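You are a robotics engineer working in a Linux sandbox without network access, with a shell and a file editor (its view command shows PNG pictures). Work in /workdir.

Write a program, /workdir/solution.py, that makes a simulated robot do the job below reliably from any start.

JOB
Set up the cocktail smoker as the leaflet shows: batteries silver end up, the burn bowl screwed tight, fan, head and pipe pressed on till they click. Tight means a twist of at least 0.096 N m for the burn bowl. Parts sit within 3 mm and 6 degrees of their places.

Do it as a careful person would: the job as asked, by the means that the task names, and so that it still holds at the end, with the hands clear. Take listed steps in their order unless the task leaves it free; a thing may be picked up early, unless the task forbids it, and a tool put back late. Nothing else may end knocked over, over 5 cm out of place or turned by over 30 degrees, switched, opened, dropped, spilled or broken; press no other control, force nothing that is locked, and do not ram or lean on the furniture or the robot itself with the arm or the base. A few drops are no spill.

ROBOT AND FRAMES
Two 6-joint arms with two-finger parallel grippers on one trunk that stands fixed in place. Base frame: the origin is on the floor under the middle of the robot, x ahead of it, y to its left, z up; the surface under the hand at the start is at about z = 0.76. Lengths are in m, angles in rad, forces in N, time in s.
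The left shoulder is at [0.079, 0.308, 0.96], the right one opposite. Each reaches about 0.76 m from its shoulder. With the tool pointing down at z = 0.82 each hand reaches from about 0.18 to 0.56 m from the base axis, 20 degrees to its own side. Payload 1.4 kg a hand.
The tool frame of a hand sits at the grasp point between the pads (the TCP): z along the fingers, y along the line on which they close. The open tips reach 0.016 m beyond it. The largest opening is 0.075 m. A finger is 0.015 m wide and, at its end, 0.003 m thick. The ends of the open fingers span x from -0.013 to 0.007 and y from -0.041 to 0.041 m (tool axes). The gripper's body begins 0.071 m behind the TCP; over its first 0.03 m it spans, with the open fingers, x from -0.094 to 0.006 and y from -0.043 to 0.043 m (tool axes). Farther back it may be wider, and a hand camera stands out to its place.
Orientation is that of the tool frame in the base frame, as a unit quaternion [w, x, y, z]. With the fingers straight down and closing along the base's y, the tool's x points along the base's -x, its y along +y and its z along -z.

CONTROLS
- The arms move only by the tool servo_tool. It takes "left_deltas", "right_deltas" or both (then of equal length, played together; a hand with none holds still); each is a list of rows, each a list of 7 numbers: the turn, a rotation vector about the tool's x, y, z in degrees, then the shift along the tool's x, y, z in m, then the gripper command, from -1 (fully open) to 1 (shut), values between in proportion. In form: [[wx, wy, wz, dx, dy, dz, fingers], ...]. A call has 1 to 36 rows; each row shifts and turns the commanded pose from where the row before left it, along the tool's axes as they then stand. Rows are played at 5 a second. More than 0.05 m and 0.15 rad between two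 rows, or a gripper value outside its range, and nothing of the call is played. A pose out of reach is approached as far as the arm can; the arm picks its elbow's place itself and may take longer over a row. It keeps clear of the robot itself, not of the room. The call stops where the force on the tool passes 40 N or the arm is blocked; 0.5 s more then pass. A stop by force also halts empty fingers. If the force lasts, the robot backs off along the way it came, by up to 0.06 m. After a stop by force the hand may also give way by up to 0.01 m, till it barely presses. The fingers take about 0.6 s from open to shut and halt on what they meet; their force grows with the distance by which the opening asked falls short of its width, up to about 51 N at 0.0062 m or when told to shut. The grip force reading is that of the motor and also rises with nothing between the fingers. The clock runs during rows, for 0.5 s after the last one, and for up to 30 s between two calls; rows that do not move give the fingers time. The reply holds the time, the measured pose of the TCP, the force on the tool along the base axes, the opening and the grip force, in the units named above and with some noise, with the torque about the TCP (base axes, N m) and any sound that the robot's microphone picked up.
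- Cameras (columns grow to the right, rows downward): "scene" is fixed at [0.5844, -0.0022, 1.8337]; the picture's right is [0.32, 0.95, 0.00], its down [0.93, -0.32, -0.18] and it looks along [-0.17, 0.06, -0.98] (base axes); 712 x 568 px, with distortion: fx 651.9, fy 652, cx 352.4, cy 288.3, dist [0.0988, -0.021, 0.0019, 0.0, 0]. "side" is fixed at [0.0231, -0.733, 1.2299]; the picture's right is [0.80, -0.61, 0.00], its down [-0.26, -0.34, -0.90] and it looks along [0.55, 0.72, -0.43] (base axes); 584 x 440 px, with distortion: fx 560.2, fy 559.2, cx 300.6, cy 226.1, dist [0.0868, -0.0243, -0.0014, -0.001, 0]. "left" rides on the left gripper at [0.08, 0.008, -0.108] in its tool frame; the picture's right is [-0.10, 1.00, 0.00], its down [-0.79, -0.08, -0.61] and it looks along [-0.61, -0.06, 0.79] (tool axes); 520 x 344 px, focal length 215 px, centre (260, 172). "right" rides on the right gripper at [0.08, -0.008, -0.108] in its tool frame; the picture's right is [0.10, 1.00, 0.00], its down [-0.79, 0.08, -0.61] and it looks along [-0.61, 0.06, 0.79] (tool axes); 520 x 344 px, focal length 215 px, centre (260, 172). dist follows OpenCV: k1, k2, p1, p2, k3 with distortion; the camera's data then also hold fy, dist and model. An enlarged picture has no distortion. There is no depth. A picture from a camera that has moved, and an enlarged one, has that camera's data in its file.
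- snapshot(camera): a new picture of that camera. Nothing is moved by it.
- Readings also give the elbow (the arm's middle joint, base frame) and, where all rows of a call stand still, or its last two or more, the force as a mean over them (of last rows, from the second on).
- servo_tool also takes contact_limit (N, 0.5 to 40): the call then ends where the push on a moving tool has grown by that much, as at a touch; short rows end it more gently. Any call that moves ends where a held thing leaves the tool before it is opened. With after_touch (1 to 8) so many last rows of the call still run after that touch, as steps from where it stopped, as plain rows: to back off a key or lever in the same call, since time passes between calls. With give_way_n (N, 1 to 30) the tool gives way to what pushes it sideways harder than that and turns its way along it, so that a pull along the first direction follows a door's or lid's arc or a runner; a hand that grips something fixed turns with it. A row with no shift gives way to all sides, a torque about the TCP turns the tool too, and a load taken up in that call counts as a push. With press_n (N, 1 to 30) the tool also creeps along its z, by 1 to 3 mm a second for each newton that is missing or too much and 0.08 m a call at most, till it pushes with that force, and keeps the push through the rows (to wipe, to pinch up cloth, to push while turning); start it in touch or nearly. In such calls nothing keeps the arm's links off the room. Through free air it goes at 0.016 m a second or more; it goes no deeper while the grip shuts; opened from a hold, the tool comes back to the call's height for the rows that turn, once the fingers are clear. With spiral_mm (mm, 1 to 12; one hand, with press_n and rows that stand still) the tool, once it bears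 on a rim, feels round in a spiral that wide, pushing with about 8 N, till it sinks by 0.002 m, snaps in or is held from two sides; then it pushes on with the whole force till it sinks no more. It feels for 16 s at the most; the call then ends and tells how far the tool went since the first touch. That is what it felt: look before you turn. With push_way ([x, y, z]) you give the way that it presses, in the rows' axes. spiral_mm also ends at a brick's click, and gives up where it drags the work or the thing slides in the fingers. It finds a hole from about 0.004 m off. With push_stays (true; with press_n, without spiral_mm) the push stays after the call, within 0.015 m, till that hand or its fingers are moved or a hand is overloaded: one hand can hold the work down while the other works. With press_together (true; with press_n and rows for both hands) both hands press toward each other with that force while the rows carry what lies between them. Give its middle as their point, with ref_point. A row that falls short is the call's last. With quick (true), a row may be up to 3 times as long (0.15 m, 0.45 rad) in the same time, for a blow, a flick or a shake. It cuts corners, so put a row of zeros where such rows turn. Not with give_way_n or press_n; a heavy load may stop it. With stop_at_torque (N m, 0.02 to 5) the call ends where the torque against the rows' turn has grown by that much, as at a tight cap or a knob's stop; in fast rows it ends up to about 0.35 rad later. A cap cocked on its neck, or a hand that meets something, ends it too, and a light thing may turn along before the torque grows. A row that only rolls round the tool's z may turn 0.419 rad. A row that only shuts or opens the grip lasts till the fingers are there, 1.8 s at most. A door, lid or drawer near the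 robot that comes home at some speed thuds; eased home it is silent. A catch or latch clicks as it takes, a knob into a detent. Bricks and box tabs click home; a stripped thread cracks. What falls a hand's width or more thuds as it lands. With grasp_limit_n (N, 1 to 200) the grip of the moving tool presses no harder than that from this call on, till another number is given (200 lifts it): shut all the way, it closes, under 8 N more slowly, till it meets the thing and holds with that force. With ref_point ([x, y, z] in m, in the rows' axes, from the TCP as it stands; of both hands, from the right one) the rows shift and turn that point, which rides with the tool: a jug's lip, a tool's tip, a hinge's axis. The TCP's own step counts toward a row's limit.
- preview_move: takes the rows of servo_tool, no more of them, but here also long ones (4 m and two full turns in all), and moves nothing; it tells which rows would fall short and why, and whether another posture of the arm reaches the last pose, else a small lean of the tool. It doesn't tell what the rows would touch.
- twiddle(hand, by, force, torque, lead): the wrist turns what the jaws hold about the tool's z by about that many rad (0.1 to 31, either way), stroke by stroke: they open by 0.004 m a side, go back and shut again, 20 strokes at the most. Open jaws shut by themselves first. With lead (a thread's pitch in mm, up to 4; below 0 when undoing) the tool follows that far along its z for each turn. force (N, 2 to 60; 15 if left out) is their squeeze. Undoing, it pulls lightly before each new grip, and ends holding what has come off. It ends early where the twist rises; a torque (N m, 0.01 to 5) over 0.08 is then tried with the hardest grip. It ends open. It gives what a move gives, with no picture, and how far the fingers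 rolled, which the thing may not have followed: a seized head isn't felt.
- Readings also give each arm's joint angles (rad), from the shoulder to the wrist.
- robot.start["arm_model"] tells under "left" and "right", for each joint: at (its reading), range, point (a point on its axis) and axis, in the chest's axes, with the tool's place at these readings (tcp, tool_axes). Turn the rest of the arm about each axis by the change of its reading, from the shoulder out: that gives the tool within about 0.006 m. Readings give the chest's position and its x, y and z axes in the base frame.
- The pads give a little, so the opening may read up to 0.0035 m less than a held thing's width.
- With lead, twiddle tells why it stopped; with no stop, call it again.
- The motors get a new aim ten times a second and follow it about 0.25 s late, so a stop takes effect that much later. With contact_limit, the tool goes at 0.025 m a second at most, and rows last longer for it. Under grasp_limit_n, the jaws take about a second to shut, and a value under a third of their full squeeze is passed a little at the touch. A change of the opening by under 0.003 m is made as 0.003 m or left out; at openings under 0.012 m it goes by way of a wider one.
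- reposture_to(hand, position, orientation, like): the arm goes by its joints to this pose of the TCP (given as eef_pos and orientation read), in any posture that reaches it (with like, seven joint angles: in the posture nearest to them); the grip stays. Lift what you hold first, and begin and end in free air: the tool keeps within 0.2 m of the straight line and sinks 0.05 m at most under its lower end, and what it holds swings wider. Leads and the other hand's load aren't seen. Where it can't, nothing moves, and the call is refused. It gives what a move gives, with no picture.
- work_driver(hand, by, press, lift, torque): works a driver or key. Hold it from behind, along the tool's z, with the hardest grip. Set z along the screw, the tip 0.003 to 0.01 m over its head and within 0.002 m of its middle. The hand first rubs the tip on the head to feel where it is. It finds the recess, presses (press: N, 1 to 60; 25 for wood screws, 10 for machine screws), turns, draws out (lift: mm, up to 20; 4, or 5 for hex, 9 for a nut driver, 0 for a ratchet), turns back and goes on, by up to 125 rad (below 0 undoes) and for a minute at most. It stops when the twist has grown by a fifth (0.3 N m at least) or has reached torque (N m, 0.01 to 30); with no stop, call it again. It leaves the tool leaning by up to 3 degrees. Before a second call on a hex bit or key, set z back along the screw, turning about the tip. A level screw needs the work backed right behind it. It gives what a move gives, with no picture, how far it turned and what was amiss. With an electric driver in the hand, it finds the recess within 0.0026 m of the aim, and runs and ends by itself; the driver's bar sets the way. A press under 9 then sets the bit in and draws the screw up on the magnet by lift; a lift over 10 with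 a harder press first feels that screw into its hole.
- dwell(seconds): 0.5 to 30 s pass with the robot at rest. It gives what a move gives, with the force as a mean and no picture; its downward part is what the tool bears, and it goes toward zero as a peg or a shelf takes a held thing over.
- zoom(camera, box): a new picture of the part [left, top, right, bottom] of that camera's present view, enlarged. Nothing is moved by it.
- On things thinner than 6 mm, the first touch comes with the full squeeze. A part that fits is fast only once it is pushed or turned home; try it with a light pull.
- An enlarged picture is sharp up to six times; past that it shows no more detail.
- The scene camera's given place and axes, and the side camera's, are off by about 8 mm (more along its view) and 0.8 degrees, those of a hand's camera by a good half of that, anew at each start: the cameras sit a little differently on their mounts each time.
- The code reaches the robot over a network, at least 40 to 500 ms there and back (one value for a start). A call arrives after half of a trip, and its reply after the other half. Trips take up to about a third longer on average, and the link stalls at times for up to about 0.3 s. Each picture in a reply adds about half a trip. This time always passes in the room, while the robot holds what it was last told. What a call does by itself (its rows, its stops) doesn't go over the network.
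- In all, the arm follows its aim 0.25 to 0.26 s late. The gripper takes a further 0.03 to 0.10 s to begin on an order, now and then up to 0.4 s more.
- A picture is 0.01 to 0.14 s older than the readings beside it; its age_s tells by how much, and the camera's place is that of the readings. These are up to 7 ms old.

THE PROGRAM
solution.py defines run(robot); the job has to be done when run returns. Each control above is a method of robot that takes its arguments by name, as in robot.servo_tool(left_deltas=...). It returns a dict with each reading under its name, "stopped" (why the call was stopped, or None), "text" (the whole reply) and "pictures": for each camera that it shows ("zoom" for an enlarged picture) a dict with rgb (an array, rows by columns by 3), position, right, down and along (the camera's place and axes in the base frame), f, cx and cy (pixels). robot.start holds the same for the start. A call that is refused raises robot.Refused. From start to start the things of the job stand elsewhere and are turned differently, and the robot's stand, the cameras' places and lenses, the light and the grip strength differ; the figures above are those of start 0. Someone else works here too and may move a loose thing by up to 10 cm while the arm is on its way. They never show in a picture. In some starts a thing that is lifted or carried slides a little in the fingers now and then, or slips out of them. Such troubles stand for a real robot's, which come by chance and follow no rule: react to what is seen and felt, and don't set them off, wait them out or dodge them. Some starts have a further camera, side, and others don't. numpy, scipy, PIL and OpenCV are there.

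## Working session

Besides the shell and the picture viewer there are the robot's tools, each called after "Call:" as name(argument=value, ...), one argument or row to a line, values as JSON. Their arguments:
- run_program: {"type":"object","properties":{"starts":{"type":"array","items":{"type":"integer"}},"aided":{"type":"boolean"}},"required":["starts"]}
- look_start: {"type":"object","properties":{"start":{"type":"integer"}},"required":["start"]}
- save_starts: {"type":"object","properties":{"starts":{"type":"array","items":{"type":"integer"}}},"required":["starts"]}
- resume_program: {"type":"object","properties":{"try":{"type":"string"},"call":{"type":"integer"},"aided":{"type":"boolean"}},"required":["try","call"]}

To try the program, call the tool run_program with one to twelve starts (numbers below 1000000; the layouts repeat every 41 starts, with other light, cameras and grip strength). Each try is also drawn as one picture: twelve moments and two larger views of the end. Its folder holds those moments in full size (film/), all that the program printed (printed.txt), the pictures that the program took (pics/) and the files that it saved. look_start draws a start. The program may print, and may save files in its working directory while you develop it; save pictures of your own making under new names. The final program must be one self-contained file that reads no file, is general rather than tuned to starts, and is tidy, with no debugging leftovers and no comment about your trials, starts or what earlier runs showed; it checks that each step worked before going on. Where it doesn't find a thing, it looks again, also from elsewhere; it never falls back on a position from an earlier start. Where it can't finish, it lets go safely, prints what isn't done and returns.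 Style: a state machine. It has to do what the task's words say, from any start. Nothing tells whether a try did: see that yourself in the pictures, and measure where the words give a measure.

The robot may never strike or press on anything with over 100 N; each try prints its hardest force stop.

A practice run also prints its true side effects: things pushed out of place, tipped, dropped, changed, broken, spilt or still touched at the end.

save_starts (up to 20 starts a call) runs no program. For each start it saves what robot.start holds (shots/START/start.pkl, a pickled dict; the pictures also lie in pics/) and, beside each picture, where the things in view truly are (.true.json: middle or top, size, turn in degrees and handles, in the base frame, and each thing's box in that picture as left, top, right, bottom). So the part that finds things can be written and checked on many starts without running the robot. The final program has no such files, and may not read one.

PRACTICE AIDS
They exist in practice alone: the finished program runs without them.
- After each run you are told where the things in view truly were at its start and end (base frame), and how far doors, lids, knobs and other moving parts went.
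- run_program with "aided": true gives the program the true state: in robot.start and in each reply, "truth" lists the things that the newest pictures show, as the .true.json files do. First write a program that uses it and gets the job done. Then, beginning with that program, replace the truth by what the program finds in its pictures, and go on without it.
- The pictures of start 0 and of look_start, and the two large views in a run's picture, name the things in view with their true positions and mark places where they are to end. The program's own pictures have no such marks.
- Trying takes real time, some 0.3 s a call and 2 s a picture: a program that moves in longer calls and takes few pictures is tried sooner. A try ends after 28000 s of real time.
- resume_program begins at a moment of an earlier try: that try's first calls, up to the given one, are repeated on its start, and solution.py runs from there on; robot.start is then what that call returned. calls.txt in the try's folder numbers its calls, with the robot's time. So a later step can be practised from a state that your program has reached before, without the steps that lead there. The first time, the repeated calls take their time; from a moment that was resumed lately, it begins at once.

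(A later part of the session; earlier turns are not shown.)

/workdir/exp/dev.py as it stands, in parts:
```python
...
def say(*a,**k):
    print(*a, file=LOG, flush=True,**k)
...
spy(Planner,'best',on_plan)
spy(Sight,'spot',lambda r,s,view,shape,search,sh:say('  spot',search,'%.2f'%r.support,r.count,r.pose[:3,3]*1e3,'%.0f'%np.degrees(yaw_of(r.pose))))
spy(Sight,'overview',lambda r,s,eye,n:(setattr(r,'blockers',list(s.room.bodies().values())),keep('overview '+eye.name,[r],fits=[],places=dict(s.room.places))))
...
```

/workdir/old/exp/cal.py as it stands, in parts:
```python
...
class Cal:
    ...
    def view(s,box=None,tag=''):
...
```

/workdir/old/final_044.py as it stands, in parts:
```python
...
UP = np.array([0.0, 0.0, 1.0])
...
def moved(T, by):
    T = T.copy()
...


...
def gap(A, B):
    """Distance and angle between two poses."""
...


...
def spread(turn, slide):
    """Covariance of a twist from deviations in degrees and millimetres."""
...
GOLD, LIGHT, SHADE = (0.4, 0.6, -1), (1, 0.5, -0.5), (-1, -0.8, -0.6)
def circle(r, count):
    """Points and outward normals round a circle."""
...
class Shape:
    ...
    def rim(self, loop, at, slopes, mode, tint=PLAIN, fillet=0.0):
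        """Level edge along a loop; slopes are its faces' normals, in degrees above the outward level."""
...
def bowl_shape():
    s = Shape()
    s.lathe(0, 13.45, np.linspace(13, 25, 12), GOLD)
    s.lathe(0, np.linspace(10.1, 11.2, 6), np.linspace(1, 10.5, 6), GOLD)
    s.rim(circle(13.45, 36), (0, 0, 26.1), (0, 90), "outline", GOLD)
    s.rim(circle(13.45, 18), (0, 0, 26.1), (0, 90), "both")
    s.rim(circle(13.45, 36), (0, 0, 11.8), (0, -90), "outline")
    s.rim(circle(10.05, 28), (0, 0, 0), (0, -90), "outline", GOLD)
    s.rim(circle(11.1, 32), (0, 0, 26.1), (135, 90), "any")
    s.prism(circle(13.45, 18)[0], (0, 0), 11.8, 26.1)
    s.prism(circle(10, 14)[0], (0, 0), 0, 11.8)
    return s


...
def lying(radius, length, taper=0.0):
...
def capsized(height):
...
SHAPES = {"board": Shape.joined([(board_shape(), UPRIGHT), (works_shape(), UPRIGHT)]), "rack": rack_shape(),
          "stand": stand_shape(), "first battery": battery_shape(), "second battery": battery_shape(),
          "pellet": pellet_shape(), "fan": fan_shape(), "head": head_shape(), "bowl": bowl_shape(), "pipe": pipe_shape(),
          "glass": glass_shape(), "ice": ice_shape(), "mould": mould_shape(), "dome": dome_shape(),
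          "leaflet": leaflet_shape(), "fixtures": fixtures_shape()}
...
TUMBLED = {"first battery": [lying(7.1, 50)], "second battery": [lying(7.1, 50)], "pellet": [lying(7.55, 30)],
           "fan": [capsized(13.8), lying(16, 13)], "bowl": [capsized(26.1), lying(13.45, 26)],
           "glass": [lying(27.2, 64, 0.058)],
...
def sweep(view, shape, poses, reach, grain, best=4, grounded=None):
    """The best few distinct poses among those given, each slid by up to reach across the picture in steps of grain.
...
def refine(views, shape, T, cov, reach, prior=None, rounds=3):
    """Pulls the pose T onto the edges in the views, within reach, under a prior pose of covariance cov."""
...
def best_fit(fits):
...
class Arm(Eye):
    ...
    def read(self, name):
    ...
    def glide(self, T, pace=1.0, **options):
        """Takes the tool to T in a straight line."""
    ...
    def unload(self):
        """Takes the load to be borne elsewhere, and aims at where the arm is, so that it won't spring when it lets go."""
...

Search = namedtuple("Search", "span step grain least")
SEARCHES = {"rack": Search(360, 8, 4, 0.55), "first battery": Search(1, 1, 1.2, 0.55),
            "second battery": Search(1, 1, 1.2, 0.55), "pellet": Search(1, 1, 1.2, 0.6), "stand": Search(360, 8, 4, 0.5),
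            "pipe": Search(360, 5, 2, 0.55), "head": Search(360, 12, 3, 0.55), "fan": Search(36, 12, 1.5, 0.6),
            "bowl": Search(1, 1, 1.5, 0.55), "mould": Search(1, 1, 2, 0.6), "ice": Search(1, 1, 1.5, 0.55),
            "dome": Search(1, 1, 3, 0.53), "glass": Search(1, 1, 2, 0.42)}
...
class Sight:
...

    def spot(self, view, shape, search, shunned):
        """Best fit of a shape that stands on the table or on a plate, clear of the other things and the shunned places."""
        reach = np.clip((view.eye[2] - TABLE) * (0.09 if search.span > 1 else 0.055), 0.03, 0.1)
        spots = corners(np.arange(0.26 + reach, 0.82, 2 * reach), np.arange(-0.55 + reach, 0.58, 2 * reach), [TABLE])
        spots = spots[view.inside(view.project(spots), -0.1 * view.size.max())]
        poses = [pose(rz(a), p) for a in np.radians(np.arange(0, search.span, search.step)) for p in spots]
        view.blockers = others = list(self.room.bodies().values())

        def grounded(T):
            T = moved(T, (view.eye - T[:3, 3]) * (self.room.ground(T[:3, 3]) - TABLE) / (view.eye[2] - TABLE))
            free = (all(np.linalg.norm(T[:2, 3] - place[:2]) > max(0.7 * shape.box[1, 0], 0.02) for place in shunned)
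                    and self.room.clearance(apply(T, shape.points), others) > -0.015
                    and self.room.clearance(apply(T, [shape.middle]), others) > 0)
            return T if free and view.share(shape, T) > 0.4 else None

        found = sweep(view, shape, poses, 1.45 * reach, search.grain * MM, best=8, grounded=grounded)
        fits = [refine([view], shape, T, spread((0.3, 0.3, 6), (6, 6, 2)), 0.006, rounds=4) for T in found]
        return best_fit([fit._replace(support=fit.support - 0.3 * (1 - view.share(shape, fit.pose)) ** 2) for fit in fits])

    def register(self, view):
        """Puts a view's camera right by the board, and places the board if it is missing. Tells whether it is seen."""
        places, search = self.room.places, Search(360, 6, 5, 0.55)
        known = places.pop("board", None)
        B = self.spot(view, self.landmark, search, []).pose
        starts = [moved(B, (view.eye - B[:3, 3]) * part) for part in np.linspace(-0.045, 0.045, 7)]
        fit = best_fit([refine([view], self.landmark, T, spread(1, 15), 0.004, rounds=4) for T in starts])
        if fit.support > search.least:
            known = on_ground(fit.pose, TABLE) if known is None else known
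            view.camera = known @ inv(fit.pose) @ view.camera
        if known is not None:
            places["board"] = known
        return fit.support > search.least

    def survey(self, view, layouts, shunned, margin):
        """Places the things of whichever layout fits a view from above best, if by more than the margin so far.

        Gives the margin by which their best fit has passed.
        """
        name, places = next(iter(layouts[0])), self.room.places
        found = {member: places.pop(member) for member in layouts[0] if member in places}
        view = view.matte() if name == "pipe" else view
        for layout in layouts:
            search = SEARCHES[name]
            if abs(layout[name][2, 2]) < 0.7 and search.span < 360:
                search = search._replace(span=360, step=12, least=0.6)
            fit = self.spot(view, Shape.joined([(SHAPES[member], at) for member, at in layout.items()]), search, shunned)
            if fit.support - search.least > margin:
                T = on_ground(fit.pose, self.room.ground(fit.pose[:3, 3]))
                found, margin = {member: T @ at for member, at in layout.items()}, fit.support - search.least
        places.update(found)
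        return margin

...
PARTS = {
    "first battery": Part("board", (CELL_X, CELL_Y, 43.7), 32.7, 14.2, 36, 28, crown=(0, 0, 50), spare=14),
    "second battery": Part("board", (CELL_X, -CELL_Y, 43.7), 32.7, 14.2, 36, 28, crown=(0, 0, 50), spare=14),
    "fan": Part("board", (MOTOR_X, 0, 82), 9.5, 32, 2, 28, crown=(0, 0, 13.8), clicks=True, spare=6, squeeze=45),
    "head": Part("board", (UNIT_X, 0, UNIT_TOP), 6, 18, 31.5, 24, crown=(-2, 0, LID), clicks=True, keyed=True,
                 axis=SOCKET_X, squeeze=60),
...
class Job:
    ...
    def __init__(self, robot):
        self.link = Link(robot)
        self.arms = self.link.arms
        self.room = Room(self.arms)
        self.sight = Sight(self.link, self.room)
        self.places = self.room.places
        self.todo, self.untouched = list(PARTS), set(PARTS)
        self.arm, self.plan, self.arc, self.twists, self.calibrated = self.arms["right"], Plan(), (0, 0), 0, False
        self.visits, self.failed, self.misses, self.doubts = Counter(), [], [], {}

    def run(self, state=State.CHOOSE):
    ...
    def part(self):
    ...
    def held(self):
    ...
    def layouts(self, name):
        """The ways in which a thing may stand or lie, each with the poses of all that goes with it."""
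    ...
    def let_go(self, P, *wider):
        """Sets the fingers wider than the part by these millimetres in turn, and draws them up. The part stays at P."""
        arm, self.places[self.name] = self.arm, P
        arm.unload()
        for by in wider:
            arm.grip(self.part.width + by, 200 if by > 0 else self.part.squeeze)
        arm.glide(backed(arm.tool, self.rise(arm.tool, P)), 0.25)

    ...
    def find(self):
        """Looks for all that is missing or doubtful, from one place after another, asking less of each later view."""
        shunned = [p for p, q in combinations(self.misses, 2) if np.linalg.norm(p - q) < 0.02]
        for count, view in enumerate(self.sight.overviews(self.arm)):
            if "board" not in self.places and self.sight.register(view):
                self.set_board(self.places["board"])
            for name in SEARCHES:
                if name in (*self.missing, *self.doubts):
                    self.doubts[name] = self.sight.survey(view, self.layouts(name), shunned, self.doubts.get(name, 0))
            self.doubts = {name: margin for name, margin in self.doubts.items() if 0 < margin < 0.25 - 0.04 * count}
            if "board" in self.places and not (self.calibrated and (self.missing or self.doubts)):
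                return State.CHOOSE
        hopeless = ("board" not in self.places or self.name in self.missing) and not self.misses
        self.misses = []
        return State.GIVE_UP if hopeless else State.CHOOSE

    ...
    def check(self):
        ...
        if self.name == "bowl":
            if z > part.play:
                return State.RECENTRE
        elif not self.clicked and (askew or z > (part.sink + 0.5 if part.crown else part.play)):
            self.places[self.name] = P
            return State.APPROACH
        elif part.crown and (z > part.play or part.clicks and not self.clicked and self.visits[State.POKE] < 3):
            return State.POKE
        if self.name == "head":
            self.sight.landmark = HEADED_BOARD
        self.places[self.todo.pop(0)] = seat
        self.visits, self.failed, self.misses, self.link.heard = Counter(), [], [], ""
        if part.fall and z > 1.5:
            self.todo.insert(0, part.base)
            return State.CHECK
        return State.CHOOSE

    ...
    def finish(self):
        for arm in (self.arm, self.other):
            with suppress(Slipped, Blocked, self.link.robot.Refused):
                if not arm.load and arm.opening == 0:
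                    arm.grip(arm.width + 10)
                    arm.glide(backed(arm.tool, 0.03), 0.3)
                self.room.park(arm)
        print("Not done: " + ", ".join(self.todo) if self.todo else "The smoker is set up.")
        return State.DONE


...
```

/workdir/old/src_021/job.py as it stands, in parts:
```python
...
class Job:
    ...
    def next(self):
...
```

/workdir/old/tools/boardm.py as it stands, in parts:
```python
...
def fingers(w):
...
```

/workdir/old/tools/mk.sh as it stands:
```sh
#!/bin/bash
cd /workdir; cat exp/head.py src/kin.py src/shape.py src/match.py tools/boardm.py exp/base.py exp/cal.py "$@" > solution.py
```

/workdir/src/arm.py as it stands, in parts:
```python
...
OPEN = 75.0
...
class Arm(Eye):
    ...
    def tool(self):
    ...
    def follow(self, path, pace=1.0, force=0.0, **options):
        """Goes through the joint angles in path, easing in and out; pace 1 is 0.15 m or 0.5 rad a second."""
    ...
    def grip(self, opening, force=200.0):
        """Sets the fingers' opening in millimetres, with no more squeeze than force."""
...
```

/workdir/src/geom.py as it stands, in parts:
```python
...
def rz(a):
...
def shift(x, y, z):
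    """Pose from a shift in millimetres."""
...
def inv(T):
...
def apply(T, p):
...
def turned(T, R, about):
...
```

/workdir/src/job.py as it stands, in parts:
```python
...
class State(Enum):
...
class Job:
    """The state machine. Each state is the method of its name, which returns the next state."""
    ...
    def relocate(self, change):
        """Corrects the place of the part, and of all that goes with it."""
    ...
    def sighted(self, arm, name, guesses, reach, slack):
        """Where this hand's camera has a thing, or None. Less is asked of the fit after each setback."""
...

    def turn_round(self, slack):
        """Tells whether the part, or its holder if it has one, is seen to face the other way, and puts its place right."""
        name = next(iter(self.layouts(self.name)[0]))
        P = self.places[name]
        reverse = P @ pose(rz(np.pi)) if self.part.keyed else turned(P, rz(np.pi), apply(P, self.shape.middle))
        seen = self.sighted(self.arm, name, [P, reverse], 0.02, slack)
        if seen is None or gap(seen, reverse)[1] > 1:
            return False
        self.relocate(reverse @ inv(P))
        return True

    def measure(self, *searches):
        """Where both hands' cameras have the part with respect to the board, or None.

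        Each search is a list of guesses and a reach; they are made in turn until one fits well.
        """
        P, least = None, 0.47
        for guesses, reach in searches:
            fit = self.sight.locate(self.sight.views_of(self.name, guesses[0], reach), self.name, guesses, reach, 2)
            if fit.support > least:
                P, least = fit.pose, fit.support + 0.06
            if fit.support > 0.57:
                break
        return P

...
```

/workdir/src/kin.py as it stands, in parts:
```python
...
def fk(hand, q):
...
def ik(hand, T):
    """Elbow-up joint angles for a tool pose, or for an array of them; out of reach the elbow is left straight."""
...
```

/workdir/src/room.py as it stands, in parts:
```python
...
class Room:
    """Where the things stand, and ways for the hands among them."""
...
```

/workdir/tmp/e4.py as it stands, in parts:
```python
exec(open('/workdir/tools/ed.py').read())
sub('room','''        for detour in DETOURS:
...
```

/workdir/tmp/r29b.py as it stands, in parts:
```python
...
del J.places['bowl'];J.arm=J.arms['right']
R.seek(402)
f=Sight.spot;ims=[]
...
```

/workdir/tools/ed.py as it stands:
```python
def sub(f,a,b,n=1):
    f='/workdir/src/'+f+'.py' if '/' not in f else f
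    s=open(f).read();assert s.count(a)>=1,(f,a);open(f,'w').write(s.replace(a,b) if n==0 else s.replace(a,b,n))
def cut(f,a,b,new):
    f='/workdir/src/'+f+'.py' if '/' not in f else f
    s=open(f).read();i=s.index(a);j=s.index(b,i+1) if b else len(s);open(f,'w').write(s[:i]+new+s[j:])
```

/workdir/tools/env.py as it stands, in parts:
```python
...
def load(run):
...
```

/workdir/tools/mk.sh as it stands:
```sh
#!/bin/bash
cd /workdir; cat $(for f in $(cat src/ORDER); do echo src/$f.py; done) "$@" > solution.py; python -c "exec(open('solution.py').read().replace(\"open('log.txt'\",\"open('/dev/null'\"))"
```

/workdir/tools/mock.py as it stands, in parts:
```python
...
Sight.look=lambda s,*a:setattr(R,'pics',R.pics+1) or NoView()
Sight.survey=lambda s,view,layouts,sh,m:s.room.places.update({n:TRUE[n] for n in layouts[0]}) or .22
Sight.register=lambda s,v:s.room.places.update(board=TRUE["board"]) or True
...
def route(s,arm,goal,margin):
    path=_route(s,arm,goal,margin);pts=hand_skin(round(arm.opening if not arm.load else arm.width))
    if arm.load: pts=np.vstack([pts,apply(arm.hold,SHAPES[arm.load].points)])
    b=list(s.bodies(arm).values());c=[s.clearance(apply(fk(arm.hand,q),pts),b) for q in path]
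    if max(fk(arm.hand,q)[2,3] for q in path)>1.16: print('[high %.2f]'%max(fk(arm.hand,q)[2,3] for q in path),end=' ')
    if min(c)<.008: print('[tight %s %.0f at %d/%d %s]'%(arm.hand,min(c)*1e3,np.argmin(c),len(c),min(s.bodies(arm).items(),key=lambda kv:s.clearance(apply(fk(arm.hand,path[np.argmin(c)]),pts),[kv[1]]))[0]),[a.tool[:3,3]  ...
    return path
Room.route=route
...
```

View /workdir/tmp/a.png

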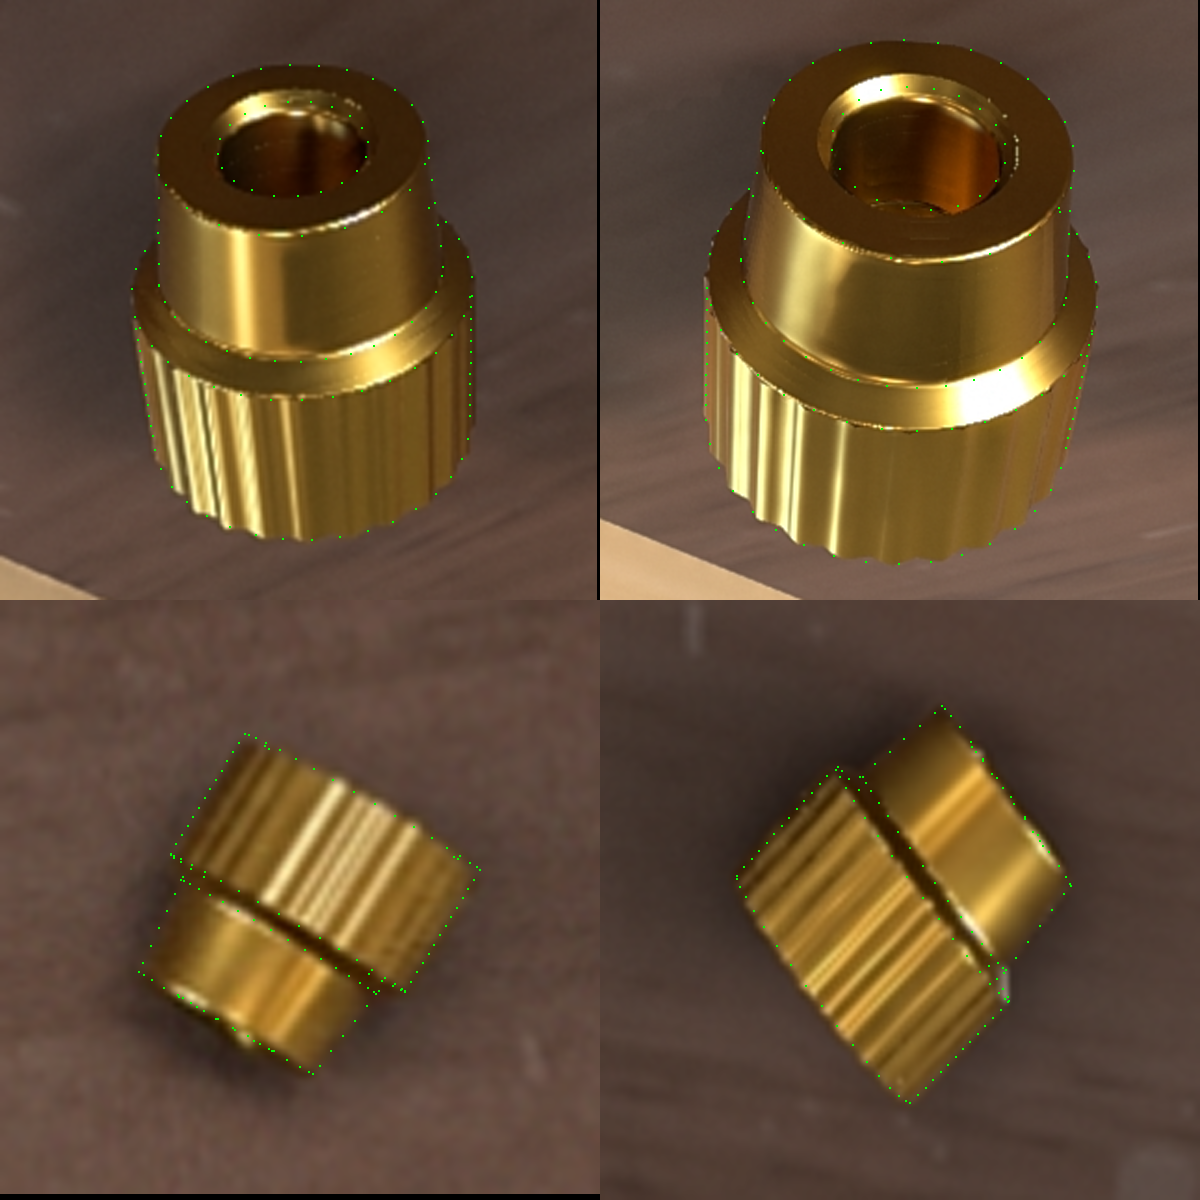

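```bash
cd /workdir && ls -t exp | head -30; for f in $(ls -t exp | grep -i -E "drop|tumb|fumb" | head -4); do echo "--- $f"; cat exp/$f; done; cat tools/sum.py
```

```text
wedge.py
icetest.py
prev.py
dev.py
e8.py
e7.py
drop.py
only.py
e30.py
e21.py
e20.py
e5.py
e6.py
e4.py
--- drop.py

DROP=list(PARTS);DROPPED=set();RNG=np.random.default_rng()
_travel=Room.travel
def travel(room,arm,T,margin=0.03):
    if arm.load and arm.load in DROP and arm.load not in DROPPED:
        DROPPED.add(arm.load);path=room.route(arm,ik(arm.hand,T),margin);far=RNG.uniform(.015,.06);t0=arm.tool
        k=next((i for i,q in enumerate(path) if gap(fk(arm.hand,q),t0)[0]>far),len(path)-1)
        arm.follow(path[:k+1],0.8);n,arm.load=arm.load,None
        say('  DROP',n,(arm.tool@arm.hold)[:3,3]*1e3);arm.grip(PARTS[n].width+6);arm.grip(0);arm.load=n
        raise Slipped
    _travel(room,arm,T,margin)
Room.travel=travel
_give=Job.give_up
def give_up(j):
    _give(j);n=j.todo.pop(0);j.places[n]=j.places[PARTS[n].base]@shift(*PARTS[n].seat)
    if j.arm.load: j.arm.load=None;j.arm.grip(OPEN)
    j.visits,j.failed,j.misses,j.link.heard=Counter(),[],[],''
    return State.CHOOSE
Job.give_up=give_up
_lost=Job.lost
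Job.lost=lambda j:(_lost(j),State.GIVE_UP)[j.visits[State.LOST]>3]
# one line per part: states and key numbers.  python tools/sum.py RUN...
import sys,re,glob
for r in sys.argv[1:]:
    d=glob.glob(f'/workdir/runs/{r}*')[0];print('#',d.split('/')[-1]);part=None;out=[];st='';n=0;last=''
    def flush():
        if out: print(' ',part,' '.join(out))
        out.clear()
    for l in open(d+'/log.txt'):
        m=re.match(r"== (\w+) \[(.*)\] t ([\d.]+) real (\d+) call (\d+)",l)
        if m:
            if st=='align' and last: out.append('x%d %s'%(n,last))
            st=m[1];n=0;last=''
            if m[2]!=part: flush();part=m[2];out.append('t%.0f'%float(m[3]))
            if st=='screw' and out[-1].strip('s')=='': out[-1]+='s'
            else: out.append({'screw':'s','grasp':'g','carry':'c','insert':'i','release':'r','press':'p','approach':'a@'+m[5],'tighten':'T'}.get(st,st if st in('align','check','thread','calibrate','hand_over') else st.upper()+'@'+m[5]))
        elif l.startswith('  locate'):
            m=re.search(r' ([\d.]+) (\d+) moved \[(.*?) deg \| (.*?) mm\](?: goal \[(.*?) deg \| (.*?) mm\])? (\d)',l);n+=1
            last='%s/%s(%s)'%(m[1],m[7],m[6] or m[4])
            big=max(abs(float(v)) for v in m[3].split()[:2])>3 or max(abs(float(v)) for v in m[4].split())>4
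            if st=='align' and big: out.append('MOVED[%s|%s]'%(m[3],m[4]))
            if st in('approach','hand_over'): out.append(m[1])
            elif st!='align': out.append(last)
        elif l.startswith('  plan'): out.append(re.sub(r"[',]|array|None|\s+$",'',l[7:]))
        elif '!!' in l and 'torque grew' not in l: out.append('!'+l.split(None,2)[2].replace('None','').strip()[:60])
        elif l.startswith('  board'): out.append('B:'+'/'.join(l.split()[1:4]))
        elif 'DROP' in l: out.append('DROP')
        elif 'settle False' in l: out.append('unsettled')
        elif 'Traceback' in l: out.append('CRASH')
    flush()
```

```bash
cd /workdir && python - <<'E'
exec(open('tools/ed.py').read())
sub('things','''    s.rim(circle(13.45, 36), (0, 0, 11.8), (0, -90), "outline")
    s.rim(circle(10.05, 28), (0, 0, 0), (0, -90), "outline", GOLD)
''','''    s.rim(circle(13.45, 36), (0, 0, 11.8), (0, -60), "any")
    s.rim(circle(11.2, 36), (0, 0, 10.1), (-6, -60), "both")
    s.rim(circle(10.05, 28), (0, 0, 0), (0, -90), "outline", GOLD)
    s.rim(circle(10.05, 20), (0, 0, 0), (0, -90), "both")
    s.rim(circle(4.9, 20), (0, 0, 0), (-180, -90), "outline")
''')
sub('things','''"bowl": [capsized(26.1), lying(13.45, 26)],''','''"bowl": [capsized(26.1), lying(13.25, 26, 0.29), lying(13.45, 26)],''')
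sub('sight','''    def spot(self, view, shape, search, shunned):
        """Best fit of a shape that stands on the table or on a plate, clear of the other things and the shunned places."""
''','''    def spot(self, view, shape, search):
        """Best fit of a shape that stands on the table or on a plate, clear of the other things and the shunned places.

        A fit counts for less the more of it is hidden, and the farther it is from where the thing was last held.
        """
''')
sub('sight','for place in shunned)','for place in search.shunned)')
sub('sight','''        found = sweep(view, shape, poses, 1.45''','''        def weighed(fit):
            share = view.share(shape, fit.pose)
            margin = fit.support * (share > 0.4) - 0.3 * (1 - share) ** 2 - search.least
            far = 0 if search.last is None else np.linalg.norm((fit.pose - search.last)[:2, 3])
            return fit._replace(support=search.least + margin / (1 + (far / 0.3) ** 2))

        found = sweep(view, shape, poses, 1.45''')
sub('sight','''        fits = [refine([view], shape, T, spread((0.3, 0.3, 6), (6, 6, 2)), 0.006, rounds=4) for T in found]
        return best_fit([fit._replace(support=fit.support - 0.3 * (1 - view.share(shape, fit.pose)) ** 2) for fit in fits])
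''','''        return best_fit([weighed(refine([view], shape, T, spread((0.3, 0.3, 6), (6, 6, 2)), 0.006, rounds=4)) for T in found])
''')
sub('sight','Search = namedtuple("Search", "span step grain least")','Search = namedtuple("Search", "span step grain least shunned last", defaults=((), None))')
sub('sight','self.spot(view, self.landmark, search, []).pose','self.spot(view, self.landmark, search).pose')
sub('sight','def survey(self, view, layouts, shunned, margin):','def survey(self, view, layouts, margin, **hints):')
sub('sight','            search = SEARCHES[name]\n','            search = SEARCHES[name]._replace(**hints)\n')
sub('sight',', search, shunned)\n            if fit',', search)\n            if fit')
sub('job','''self.sight.survey(view, self.layouts(name), shunned, self.doubts.get(name, 0))''','''self.sight.survey(view, self.layouts(name), self.doubts.get(name, 0),
                                                          shunned=shunned, last=self.last_held.get(name))''')
sub('job','''        self.visits, self.failed, self.misses, self.doubts = Counter(), [], [], {}
''','''        self.visits, self.failed, self.misses, self.doubts, self.last_held = Counter(), [], [], {}, {}
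''')
sub('job','''        self.todo, self.untouched = list(PARTS), set(PARTS)
''','''        self.todo, self.untouched, self.silent = list(PARTS), set(PARTS), []
''')
sub('job','''        arm, self.places[self.name] = self.arm, P
        arm.unload()''','''        arm, self.places[self.name], self.last_held[self.name] = self.arm, P, P
        arm.unload()''')
sub('job','''        if arm.load:
            arm.unload()
            arm.glide(moved(arm.tool, 0.03 * UP), 0.5)''','''        if arm.load:
            print(f"The {self.name} has left the fingers.")
            self.last_held[self.name] = self.held
            arm.unload()
            arm.glide(moved(arm.tool, 0.03 * UP), 0.5)''')
sub('job','''        if self.name == "head":
            self.sight.landmark''','''        if part.clicks and not self.clicked:
            self.silent.append(self.name)
        if self.name == "head":
            self.sight.landmark''')
sub('job','''        print("Not done: " + ", ".join(self.todo) if self.todo else "The smoker is set up.")''','''        undone = [f"{name} (in place, but no click was heard)" for name in self.silent] + self.todo
        print("Not done: " + ", ".join(undone) if undone else "The smoker is set up.")''')
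E
sed -i 's/Sight.survey=lambda s,view,layouts,sh,m:/Sight.survey=lambda s,view,layouts,m,**k:/' tools/mock.py
sed -i "s/spy(Sight,'spot',lambda r,s,view,shape,search,sh:say('  spot',search,/spy(Sight,'spot',lambda r,s,view,shape,search:say('  spot',search[:4],/" exp/dev.py
sed -i "s/^R.seek(402)$/R.seek(402);J.last_held['bowl']=shift(380,-280,800)/" tmp/r29b.py; python tmp/r29b.py
cat > tmp/bowlreg.py <<'E'
exec(open('/workdir/tools/env.py').read())
import glob
ns={};exec(open('/workdir/old/final_044.py').read(),ns);OLD=ns['SHAPES']['bowl']
from collections import defaultdict
D=defaultdict(list)
for r in sorted(glob.glob('/workdir/runs/043_*')):
    for e in load(r.split('/')[-1]):
        if e['tag'].startswith('bowl'):
            T=e['fits'][0][1]
            for v in e['views']: v.blockers=[b for b in v.blockers if b[0] is not SHAPES['bowl']]
            a,b=(refine(e['views'],s,T,spread((2,2,5),4),.002,rounds=4) for s in (OLD,SHAPES['bowl']))
            D[e['tag']].append([a.support,b.support,a.count,b.count,gap(a.pose,b.pose)[0]*1e3])
for k,v in D.items(): print(k,len(v),np.mean(v,0),np.max(v,0)[-1],np.min(v,0)[:2])
E
python tmp/bowlreg.py
```

```text
  spot 0.54 [572.36 165.15 778.33] -3.3141366828206276e-06
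  spot 0.54 [ 386.72 -318.91  760.26] -2.469070875701332e-06
  spot 0.75 [ 387.57 -319.43  759.38] -46.89339658918097
  spot 0.71 [ 388.32 -319.97  759.56] -133.7144889469869
  spot 0.54 [743.35 552.76 757.31] 1.0411884352770771e-07
  spot 0.54 [759.93 579.04 758.05] -1.0990974644565633e-07
  spot 0.60 [751.09 563.31 759.61] -127.03708529102919
  spot 0.60 [754.15 569.18 759.04] -33.29867638830504
  spot 0.53 [337.24 259.13 759.39] 3.6223181291162786e-06
  spot 0.52 [342.71 259.73 759.24] 2.1733791916388736e-06
  spot 0.55 [350.4  260.17 759.52] 173.60643028318125
  spot 0.56 [348.94 259.96 759.42] 168.51367982582397
  spot 0.54 [739.03 549.77 758.97] -8.764611069678281e-08
  spot 0.54 [757.33 572.55 760.44] 1.3823955589580346e-07
  spot 0.60 [751.51 561.73 760.06] -127.20265909647397
  spot 0.60 [754.33 566.87 759.83] -33.03410080139833
State.CHOOSE [ 0.38 -0.31  0.77]
bowl approach 24 [  0.85   0.85 117.88 117.04   0.01] 0.037840013078801596 [0.78 0.78]
bowl align 37 [  0.69   0.69 170.76 181.38   0.15] 1.0326342468513632 [0.51 0.56]
bowl thread 12 [  0.74   0.74 194.42 204.92   0.29] 2.238973753066113 [0.64 0.64]
bowl check 12 [  0.7    0.7  221.17 231.67   0.17] 1.1858854440770776 [0.6  0.61]
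```

```bash
cd /workdir && python - <<'E'
exec(open('tools/ed.py').read())
cut('job','    def turn_round(self, slack):','    def measure(self','''    def turn_round(self, slack):
        """Tells whether the part, or its holder if it has one, is seen to face another way, and puts its place right."""
        name = next(iter(self.layouts(self.name)[0]))
        P = self.places[name]
        guesses = [turned(P, rz(k * np.pi / 2), apply(P, SHAPES[name].middle)) for k in range(4)]
        seen = self.sighted(self.arm, name, guesses, 0.02, slack)
        if seen is None or gap(seen, P)[1] < np.pi / 4:
            return False
        self.relocate(min(guesses, key=lambda T: gap(seen, T)[1]) @ inv(P))
        return True

''')
E
cat > exp/drop2.py <<'E'

DROP=[n for n in PARTS if n!='ice'];DROPPED=set();RNG=None
_travel=Room.travel
def travel(room,arm,T,margin=0.03):
    global RNG
    if arm.load and arm.load in DROP and arm.load not in DROPPED:
        RNG=RNG or np.random.default_rng(int(abs(arm.link.robot.start['left_eef_pos'][0])*1e6+arm.link.readings['t']*10))
        DROPPED.add(arm.load);path=room.route(arm,ik(arm.hand,T),margin);P=np.array([fk(arm.hand,q)[:3,3] for q in path]);L=np.r_[0,np.cumsum(np.linalg.norm(np.diff(P,axis=0),axis=1))]
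        part=RNG.uniform(.05,.9);k=max(int(np.searchsorted(L,part*L[-1])),1)
        arm.follow(path[:k+1],0.8);n,arm.load=arm.load,None
        say('  DROP',n,'%.2f'%part,(arm.tool@arm.hold)[:3,3]*1e3);arm.grip(PARTS[n].width+6);arm.grip(0);arm.load=n
        raise Slipped
    _travel(room,arm,T,margin)
Room.travel=travel
_give=Job.give_up
def give_up(j):
    _give(j);n=j.todo.pop(0);j.places[n]=j.places[PARTS[n].base]@shift(*PARTS[n].seat)
    gone={'head':('bowl','pellet','pipe'),'bowl':('pellet',),'glass':('ice',)}.get(n,())
    j.todo[:]=[m for m in j.todo if m not in gone]
    for m in gone: del PARTS[m]
    if j.arm.load: j.arm.load=None;j.arm.grip(OPEN)
    j.visits,j.failed,j.misses,j.link.heard=Counter(),[],[],'';j.doubts.clear()
    return State.CHOOSE
Job.give_up=give_up
_lost=Job.lost
Job.lost=lambda j:(_lost(j),State.GIVE_UP)[j.visits[State.LOST]>3]
E
tools/mk.sh exp/dev.py exp/drop2.py && python tools/mock.py 3 drop:bowl | tail -8 | cut -c1-250
```

```text
find calibrate find 
first battery t=15 ('right', '4.3', '(10 25)', '(35 25)') None: approach grasp [0.39 0.04 0.93] (-38 25) 60 carry align insert press release check 
second battery t=71 ('right', '4.8', '(10 25)', '(15 25)') None: approach grasp [tight right 6 at 21/22 first battery] [array([0.39, 0.04, 0.93]), array([ 0.53, -0.27,  0.86])] [0.39 0.04 0.93] (-38 25) 35 carry align insert press release check 
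fan t=123 ('right', '3.4', '(19 20)', '(55 20)') None: approach grasp [0.39 0.04 0.93] (-38 25) 60 carry align insert press release check 
head t=162 ('right', '4.1', '(17 25)', '(15 25)') None: approach grasp [0.39 0.04 0.93] (-38 25) 35 carry align insert press release check 
bowl t=201 ('right', '2.0', '(-18 20)', '(25 20)') None: approach grasp    dropped [ 0.42 -0.36  0.77] [0.83 0.56 0.  ]
The bowl has left the fingers.
lost find 
Traceback (most recent call last):
  File "/workdir/tools/mock.py", line 86, in <module>
    t0=time.time();J.run();print(R.r['t'],R.pics,'cpu',time.time()-t0)
                   ~~~~~^^
  File "job.py", line 60, in run
  File "/workdir/tools/mock.py", line 64, in g
    if n=='approach': p=j.plan;print('\n%s t=%.0f'%(j.name,R.r['t']),p.arm and (p.arm.hand,'%.1f'%p.cost,ht(p.pick),ht(p.put)),p.taker and (ht(p.meeting@inv(j.places[j.name])@p.pick),ht(p.meeting@p.grip)),end=': ')
                                                                                                                    ~~^^^^^^^
  File "<string>", line 4, in ht
TypeError: 'NoneType' object is not subscriptable
```

Call:
run_program(
  starts=[61,62,63,64],
)

```text
start 61: the program ran to its end; ended at 1297 s after 874 calls; force stops 0; side effects: sm dome on the floor; picture: runs/045_start61/film.png
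truly, at the start (base frame, m): battery middle [0.548, -0.221, 0.799], turned -91.0 degrees; battery middle [0.547, -0.273, 0.799], turned -91.0 degrees; oak pellet middle [0.546, -0.325, 0.789], turned -91.0 degrees; rocks glass middle [0.536, 0.226, 0.792], turned -123.0 degrees; ice ball middle [0.406, 0.202, 0.783], turned -67.0 degrees; smoke dome middle [0.673, 0.308, 0.825], turned -90.0 degrees; fan wheel middle [0.4, -0.2, 0.767], turned -110.0 degrees; smoker head middle [0.38, -0.308, 0.782], turned -108.0 degrees; burn bowl middle [0.46, -0.387, 0.773], turned -131.0 degrees; smoke pipe middle [0.648, -0.357, 0.815], turned 98.0 degrees; ice mould middle [0.406, 0.202, 0.765], turned -67.0 degrees; smoker board middle [0.547, -0.006, 0.806], turned -95.0 degrees; parts holder middle [0.547, -0.273, 0.774], turned -91.0 degrees
truly, at the end (base frame, m): battery middle [0.62, -0.083, 0.767], turned 175.0 degrees; battery middle [0.544, -0.169, 0.774], turned -64.0 degrees; oak pellet middle [0.545, -0.325, 0.789], turned -91.0 degrees; rocks glass middle [0.552, 0.055, 0.812], turned -161.0 degrees; ice ball middle [0.552, 0.054, 0.81], turned -82.0 degrees; smoke dome middle [0.354, 0.55, 0.055], turned -164.0 degrees; fan wheel middle [0.493, -0.133, 0.787], turned -109.0 degrees; smoker head middle [0.388, -0.134, 0.779], turned -118.0 degrees; burn bowl middle [0.46, -0.387, 0.773], turned -131.0 degrees; smoke pipe middle [0.648, -0.357, 0.815], turned 98.0 degrees; saucer middle [0.161, -0.826, 0.93], turned 175.0 degrees; ice mould middle [0.406, 0.202, 0.765], turned -67.0 degrees
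The first battery has left the fingers.
The second battery has left the fingers.
The second battery has left the fingers.
The fan has left the fingers.
The head has left the fingers.
The glass has left the fingers.
The dome has left the fingers.
The smoker is set up.

start 62: the program ran to its end; ended at 1676 s after 899 calls; force stops 0; side effects: sm dome on the floor; picture: runs/045_start62/film.png
truly, at the start (base frame, m): battery middle [0.52, -0.195, 0.799], turned -74.0 degrees; battery middle [0.534, -0.245, 0.799], turned -74.0 degrees; oak pellet middle [0.548, -0.295, 0.789], turned -74.0 degrees; rocks glass middle [0.388, 0.165, 0.792], turned -119.0 degrees; ice ball middle [0.411, 0.332, 0.783], turned -55.0 degrees; smoke dome middle [0.639, 0.389, 0.825], turned -93.0 degrees; fan wheel middle [0.369, -0.131, 0.767], turned -84.0 degrees; smoker head middle [0.435, -0.226, 0.782], turned -68.0 degrees; burn bowl middle [0.452, -0.332, 0.773], turned -92.0 degrees; smoke pipe middle [0.636, -0.249, 0.815], turned 84.0 degrees; parts holder middle [0.534, -0.245, 0.774], turned -74.0 degrees; smoker board middle [0.53, 0.079, 0.806], turned -86.0 degrees; ice mould middle [0.411, 0.332, 0.765], turned -55.0 degrees; parts holder middle [0.636, -0.25, 0.791], turned -96.0 degrees
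truly, at the end (base frame, m): battery middle [0.616, 0.019, 0.767], turned 3.0 degrees; battery middle [0.545, 0.017, 0.829], turned 32.0 degrees; oak pellet middle [0.547, -0.295, 0.789], turned -74.0 degrees; rocks glass middle [0.526, 0.141, 0.812], turned -132.0 degrees; ice ball middle [0.526, 0.145, 0.81], turned -81.0 degrees; smoke dome middle [0.551, 1.154, 0.053], turned 109.0 degrees; fan wheel middle [0.537, -0.015, 0.849], turned 19.0 degrees; smoker head middle [0.358, -0.129, 0.787], turned -31.0 degrees; burn bowl middle [0.452, -0.332, 0.773], turned -92.0 degrees; smoke pipe middle [0.636, -0.249, 0.815], turned 84.0 degrees; saucer middle [0.274, -0.79, 0.93], turned -176.0 degrees; ice mould middle [0.411, 0.332, 0.765], turned -55.0 degrees; shot glass middle [0.09, -0.813, 0.95], turned -176.0 degrees; top left island unit drawer middle [0.03, -0.734, 0.783], slid to 0.0 (shut 0.0, open 0.475)
truly, parts that move: top left island unit drawer slides from 0 (shut) to 475 (open) mm: 0 at the start, 0 to 0 on the way, 0 at the end
The first battery has left the fingers.
The fan has left the fingers.
The head has left the fingers.
The glass has left the fingers.
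The dome has left the fingers.
The smoker is set up.

start 63: the program ran to its end; ended at 1800 s after 1239 calls; force stops 0; side effects: none; picture: runs/045_start63/film.png
truly, at the start (base frame, m): battery middle [0.491, -0.296, 0.799], turned -95.0 degrees; battery middle [0.487, -0.348, 0.799], turned -95.0 degrees; oak pellet middle [0.482, -0.4, 0.789], turned -95.0 degrees; rocks glass middle [0.564, 0.197, 0.792], turned -107.0 degrees; ice ball middle [0.561, 0.285, 0.783], turned -112.0 degrees; smoke dome middle [0.705, 0.244, 0.825], turned -59.0 degrees; fan wheel middle [0.422, -0.297, 0.767], turned -92.0 degrees; smoker head middle [0.358, -0.262, 0.782], turned -101.0 degrees; burn bowl middle [0.381, -0.427, 0.773], turned -117.0 degrees; smoke pipe middle [0.601, -0.384, 0.815], turned 76.0 degrees; saucer middle [0.135, -0.859, 0.93], turned 173.0 degrees; smoker board middle [0.55, -0.053, 0.806], turned -97.0 degrees; parts holder middle [0.487, -0.348, 0.774], turned -95.0 degrees; top left island unit drawer middle [-0.094, -0.758, 0.783], slid to 0.0 (shut 0.0, open 0.475); hibiscus bottle middle [0.46, -0.775, 0.793], turned -4.0 degrees; ice mould middle [0.561, 0.285, 0.765], turned -112.0 degrees
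truly, at the end (base frame, m): battery middle [0.55, -0.116, 0.829], turned -107.0 degrees; battery middle [0.531, -0.113, 0.829], turned -30.0 degrees; oak pellet middle [0.481, -0.4, 0.789], turned -94.0 degrees; rocks glass middle [0.577, 0.152, 0.787], turned -178.0 degrees; ice ball middle [0.539, 0.281, 0.783], turned -100.0 degrees; smoke dome middle [0.557, 0.009, 0.845], turned -99.0 degrees; fan wheel middle [0.537, -0.145, 0.849], turned -109.0 degrees; smoker head middle [0.381, -0.208, 0.779], turned -138.0 degrees; burn bowl middle [0.381, -0.427, 0.773], turned -117.0 degrees; smoke pipe middle [0.601, -0.384, 0.815], turned 76.0 degrees; parts holder middle [0.485, -0.348, 0.774], turned -94.0 degrees; saucer middle [0.135, -0.859, 0.93], turned 173.0 degrees
truly, parts that move: top left island unit drawer slides from 0 (shut) to 475 (open) mm: 0 at the start, 0 to 0 on the way, 0 at the end
The first battery has left the fingers.
The second battery has left the fingers.
The fan has left the fingers.
The head has left the fingers.
The glass has left the fingers.
The dome has left the fingers.
The smoker is set up.

start 64: the program crashed; ended at 2615 s after 1434 calls; force stops 0; side effects: none; picture: runs/045_start64/film.png
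truly, at the start (base frame, m): battery middle [0.542, -0.247, 0.799], turned -109.0 degrees; battery middle [0.525, -0.296, 0.799], turned -109.0 degrees; oak pellet middle [0.508, -0.345, 0.789], turned -109.0 degrees; rocks glass middle [0.461, 0.2, 0.792], turned -71.0 degrees; ice ball middle [0.477, 0.29, 0.783], turned -102.0 degrees; smoke dome middle [0.603, 0.271, 0.825], turned -88.0 degrees; fan wheel middle [0.389, -0.194, 0.767], turned -77.0 degrees; smoker head middle [0.362, -0.323, 0.782], turned -86.0 degrees; burn bowl middle [0.485, -0.432, 0.773], turned -112.0 degrees; smoke pipe middle [0.664, -0.378, 0.815], turned 115.0 degrees; saucer middle [0.137, -0.833, 0.93], turned 173.0 degrees; smoker board middle [0.548, -0.026, 0.806], turned -97.0 degrees; hibiscus bottle middle [0.461, -0.748, 0.793], turned -4.0 degrees; ice mould middle [0.477, 0.29, 0.765], turned -102.0 degrees; top left island unit drawer middle [-0.093, -0.733, 0.783], slid to 0.0 (shut 0.0, open 0.475); parts holder middle [0.525, -0.296, 0.774], turned -109.0 degrees
truly, at the end (base frame, m): battery middle [0.531, -0.086, 0.829], turned -135.0 degrees; battery middle [0.552, -0.089, 0.829], turned -22.0 degrees; oak pellet middle [0.504, -0.346, 0.789], turned -109.0 degrees; rocks glass middle [0.556, 0.037, 0.812], turned -104.0 degrees; ice ball middle [0.556, 0.036, 0.81], turned -128.0 degrees; smoke dome middle [0.555, 0.036, 0.845], turned -127.0 degrees; fan wheel middle [0.538, -0.119, 0.849], turned -38.0 degrees; smoker head middle [0.54, -0.107, 0.856], turned -97.0 degrees; burn bowl middle [0.459, -0.175, 0.773], turned 147.0 degrees; smoke pipe middle [0.554, -0.023, 0.89], turned 89.0 degrees; smoker board middle [0.549, -0.025, 0.806], turned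 -97.0 degrees; leaflet middle [0.715, -0.055, 0.905], turned -99.0 degrees; parts holder middle [0.523, -0.296, 0.774], turned -109.0 degrees; ice mould middle [0.477, 0.29, 0.765], turned -102.0 degrees; parts holder middle [0.663, -0.378, 0.791], turned -65.0 degrees
truly, parts that move: top left island unit drawer slides from 0 (shut) to 475 (open) mm: 0 at the start, 0 to 0 on the way, 0 at the end
The first battery has left the fingers.
The second battery has left the fingers.
The fan has left the fingers.
The head has left the fingers.
The bowl has left the fingers.
The bowl has left the fingers.
The glass has left the fingers.
The dome has left the fingers.
The pipe has left the fingers.
Traceback (most recent call last):
  File "solution.py", line 2387, in run
    try: main(Proxy(robot))
         ~~~~^^^^^^^^^^^^^^
  File "solution.py", line 2385, in main
    j.run()
    ~~~~~^^
  File "solution.py", line 1684, in run
    state = getattr(self, state.name.lower())()
  File "solution.py", line 2330, in g
    if time.time()-T0>5000 and n=='find': raise RuntimeError('too long')
                                          ^^^^^^^^^^^^^^^^^^^^^^^^^^^^^^
RuntimeError: too long
```

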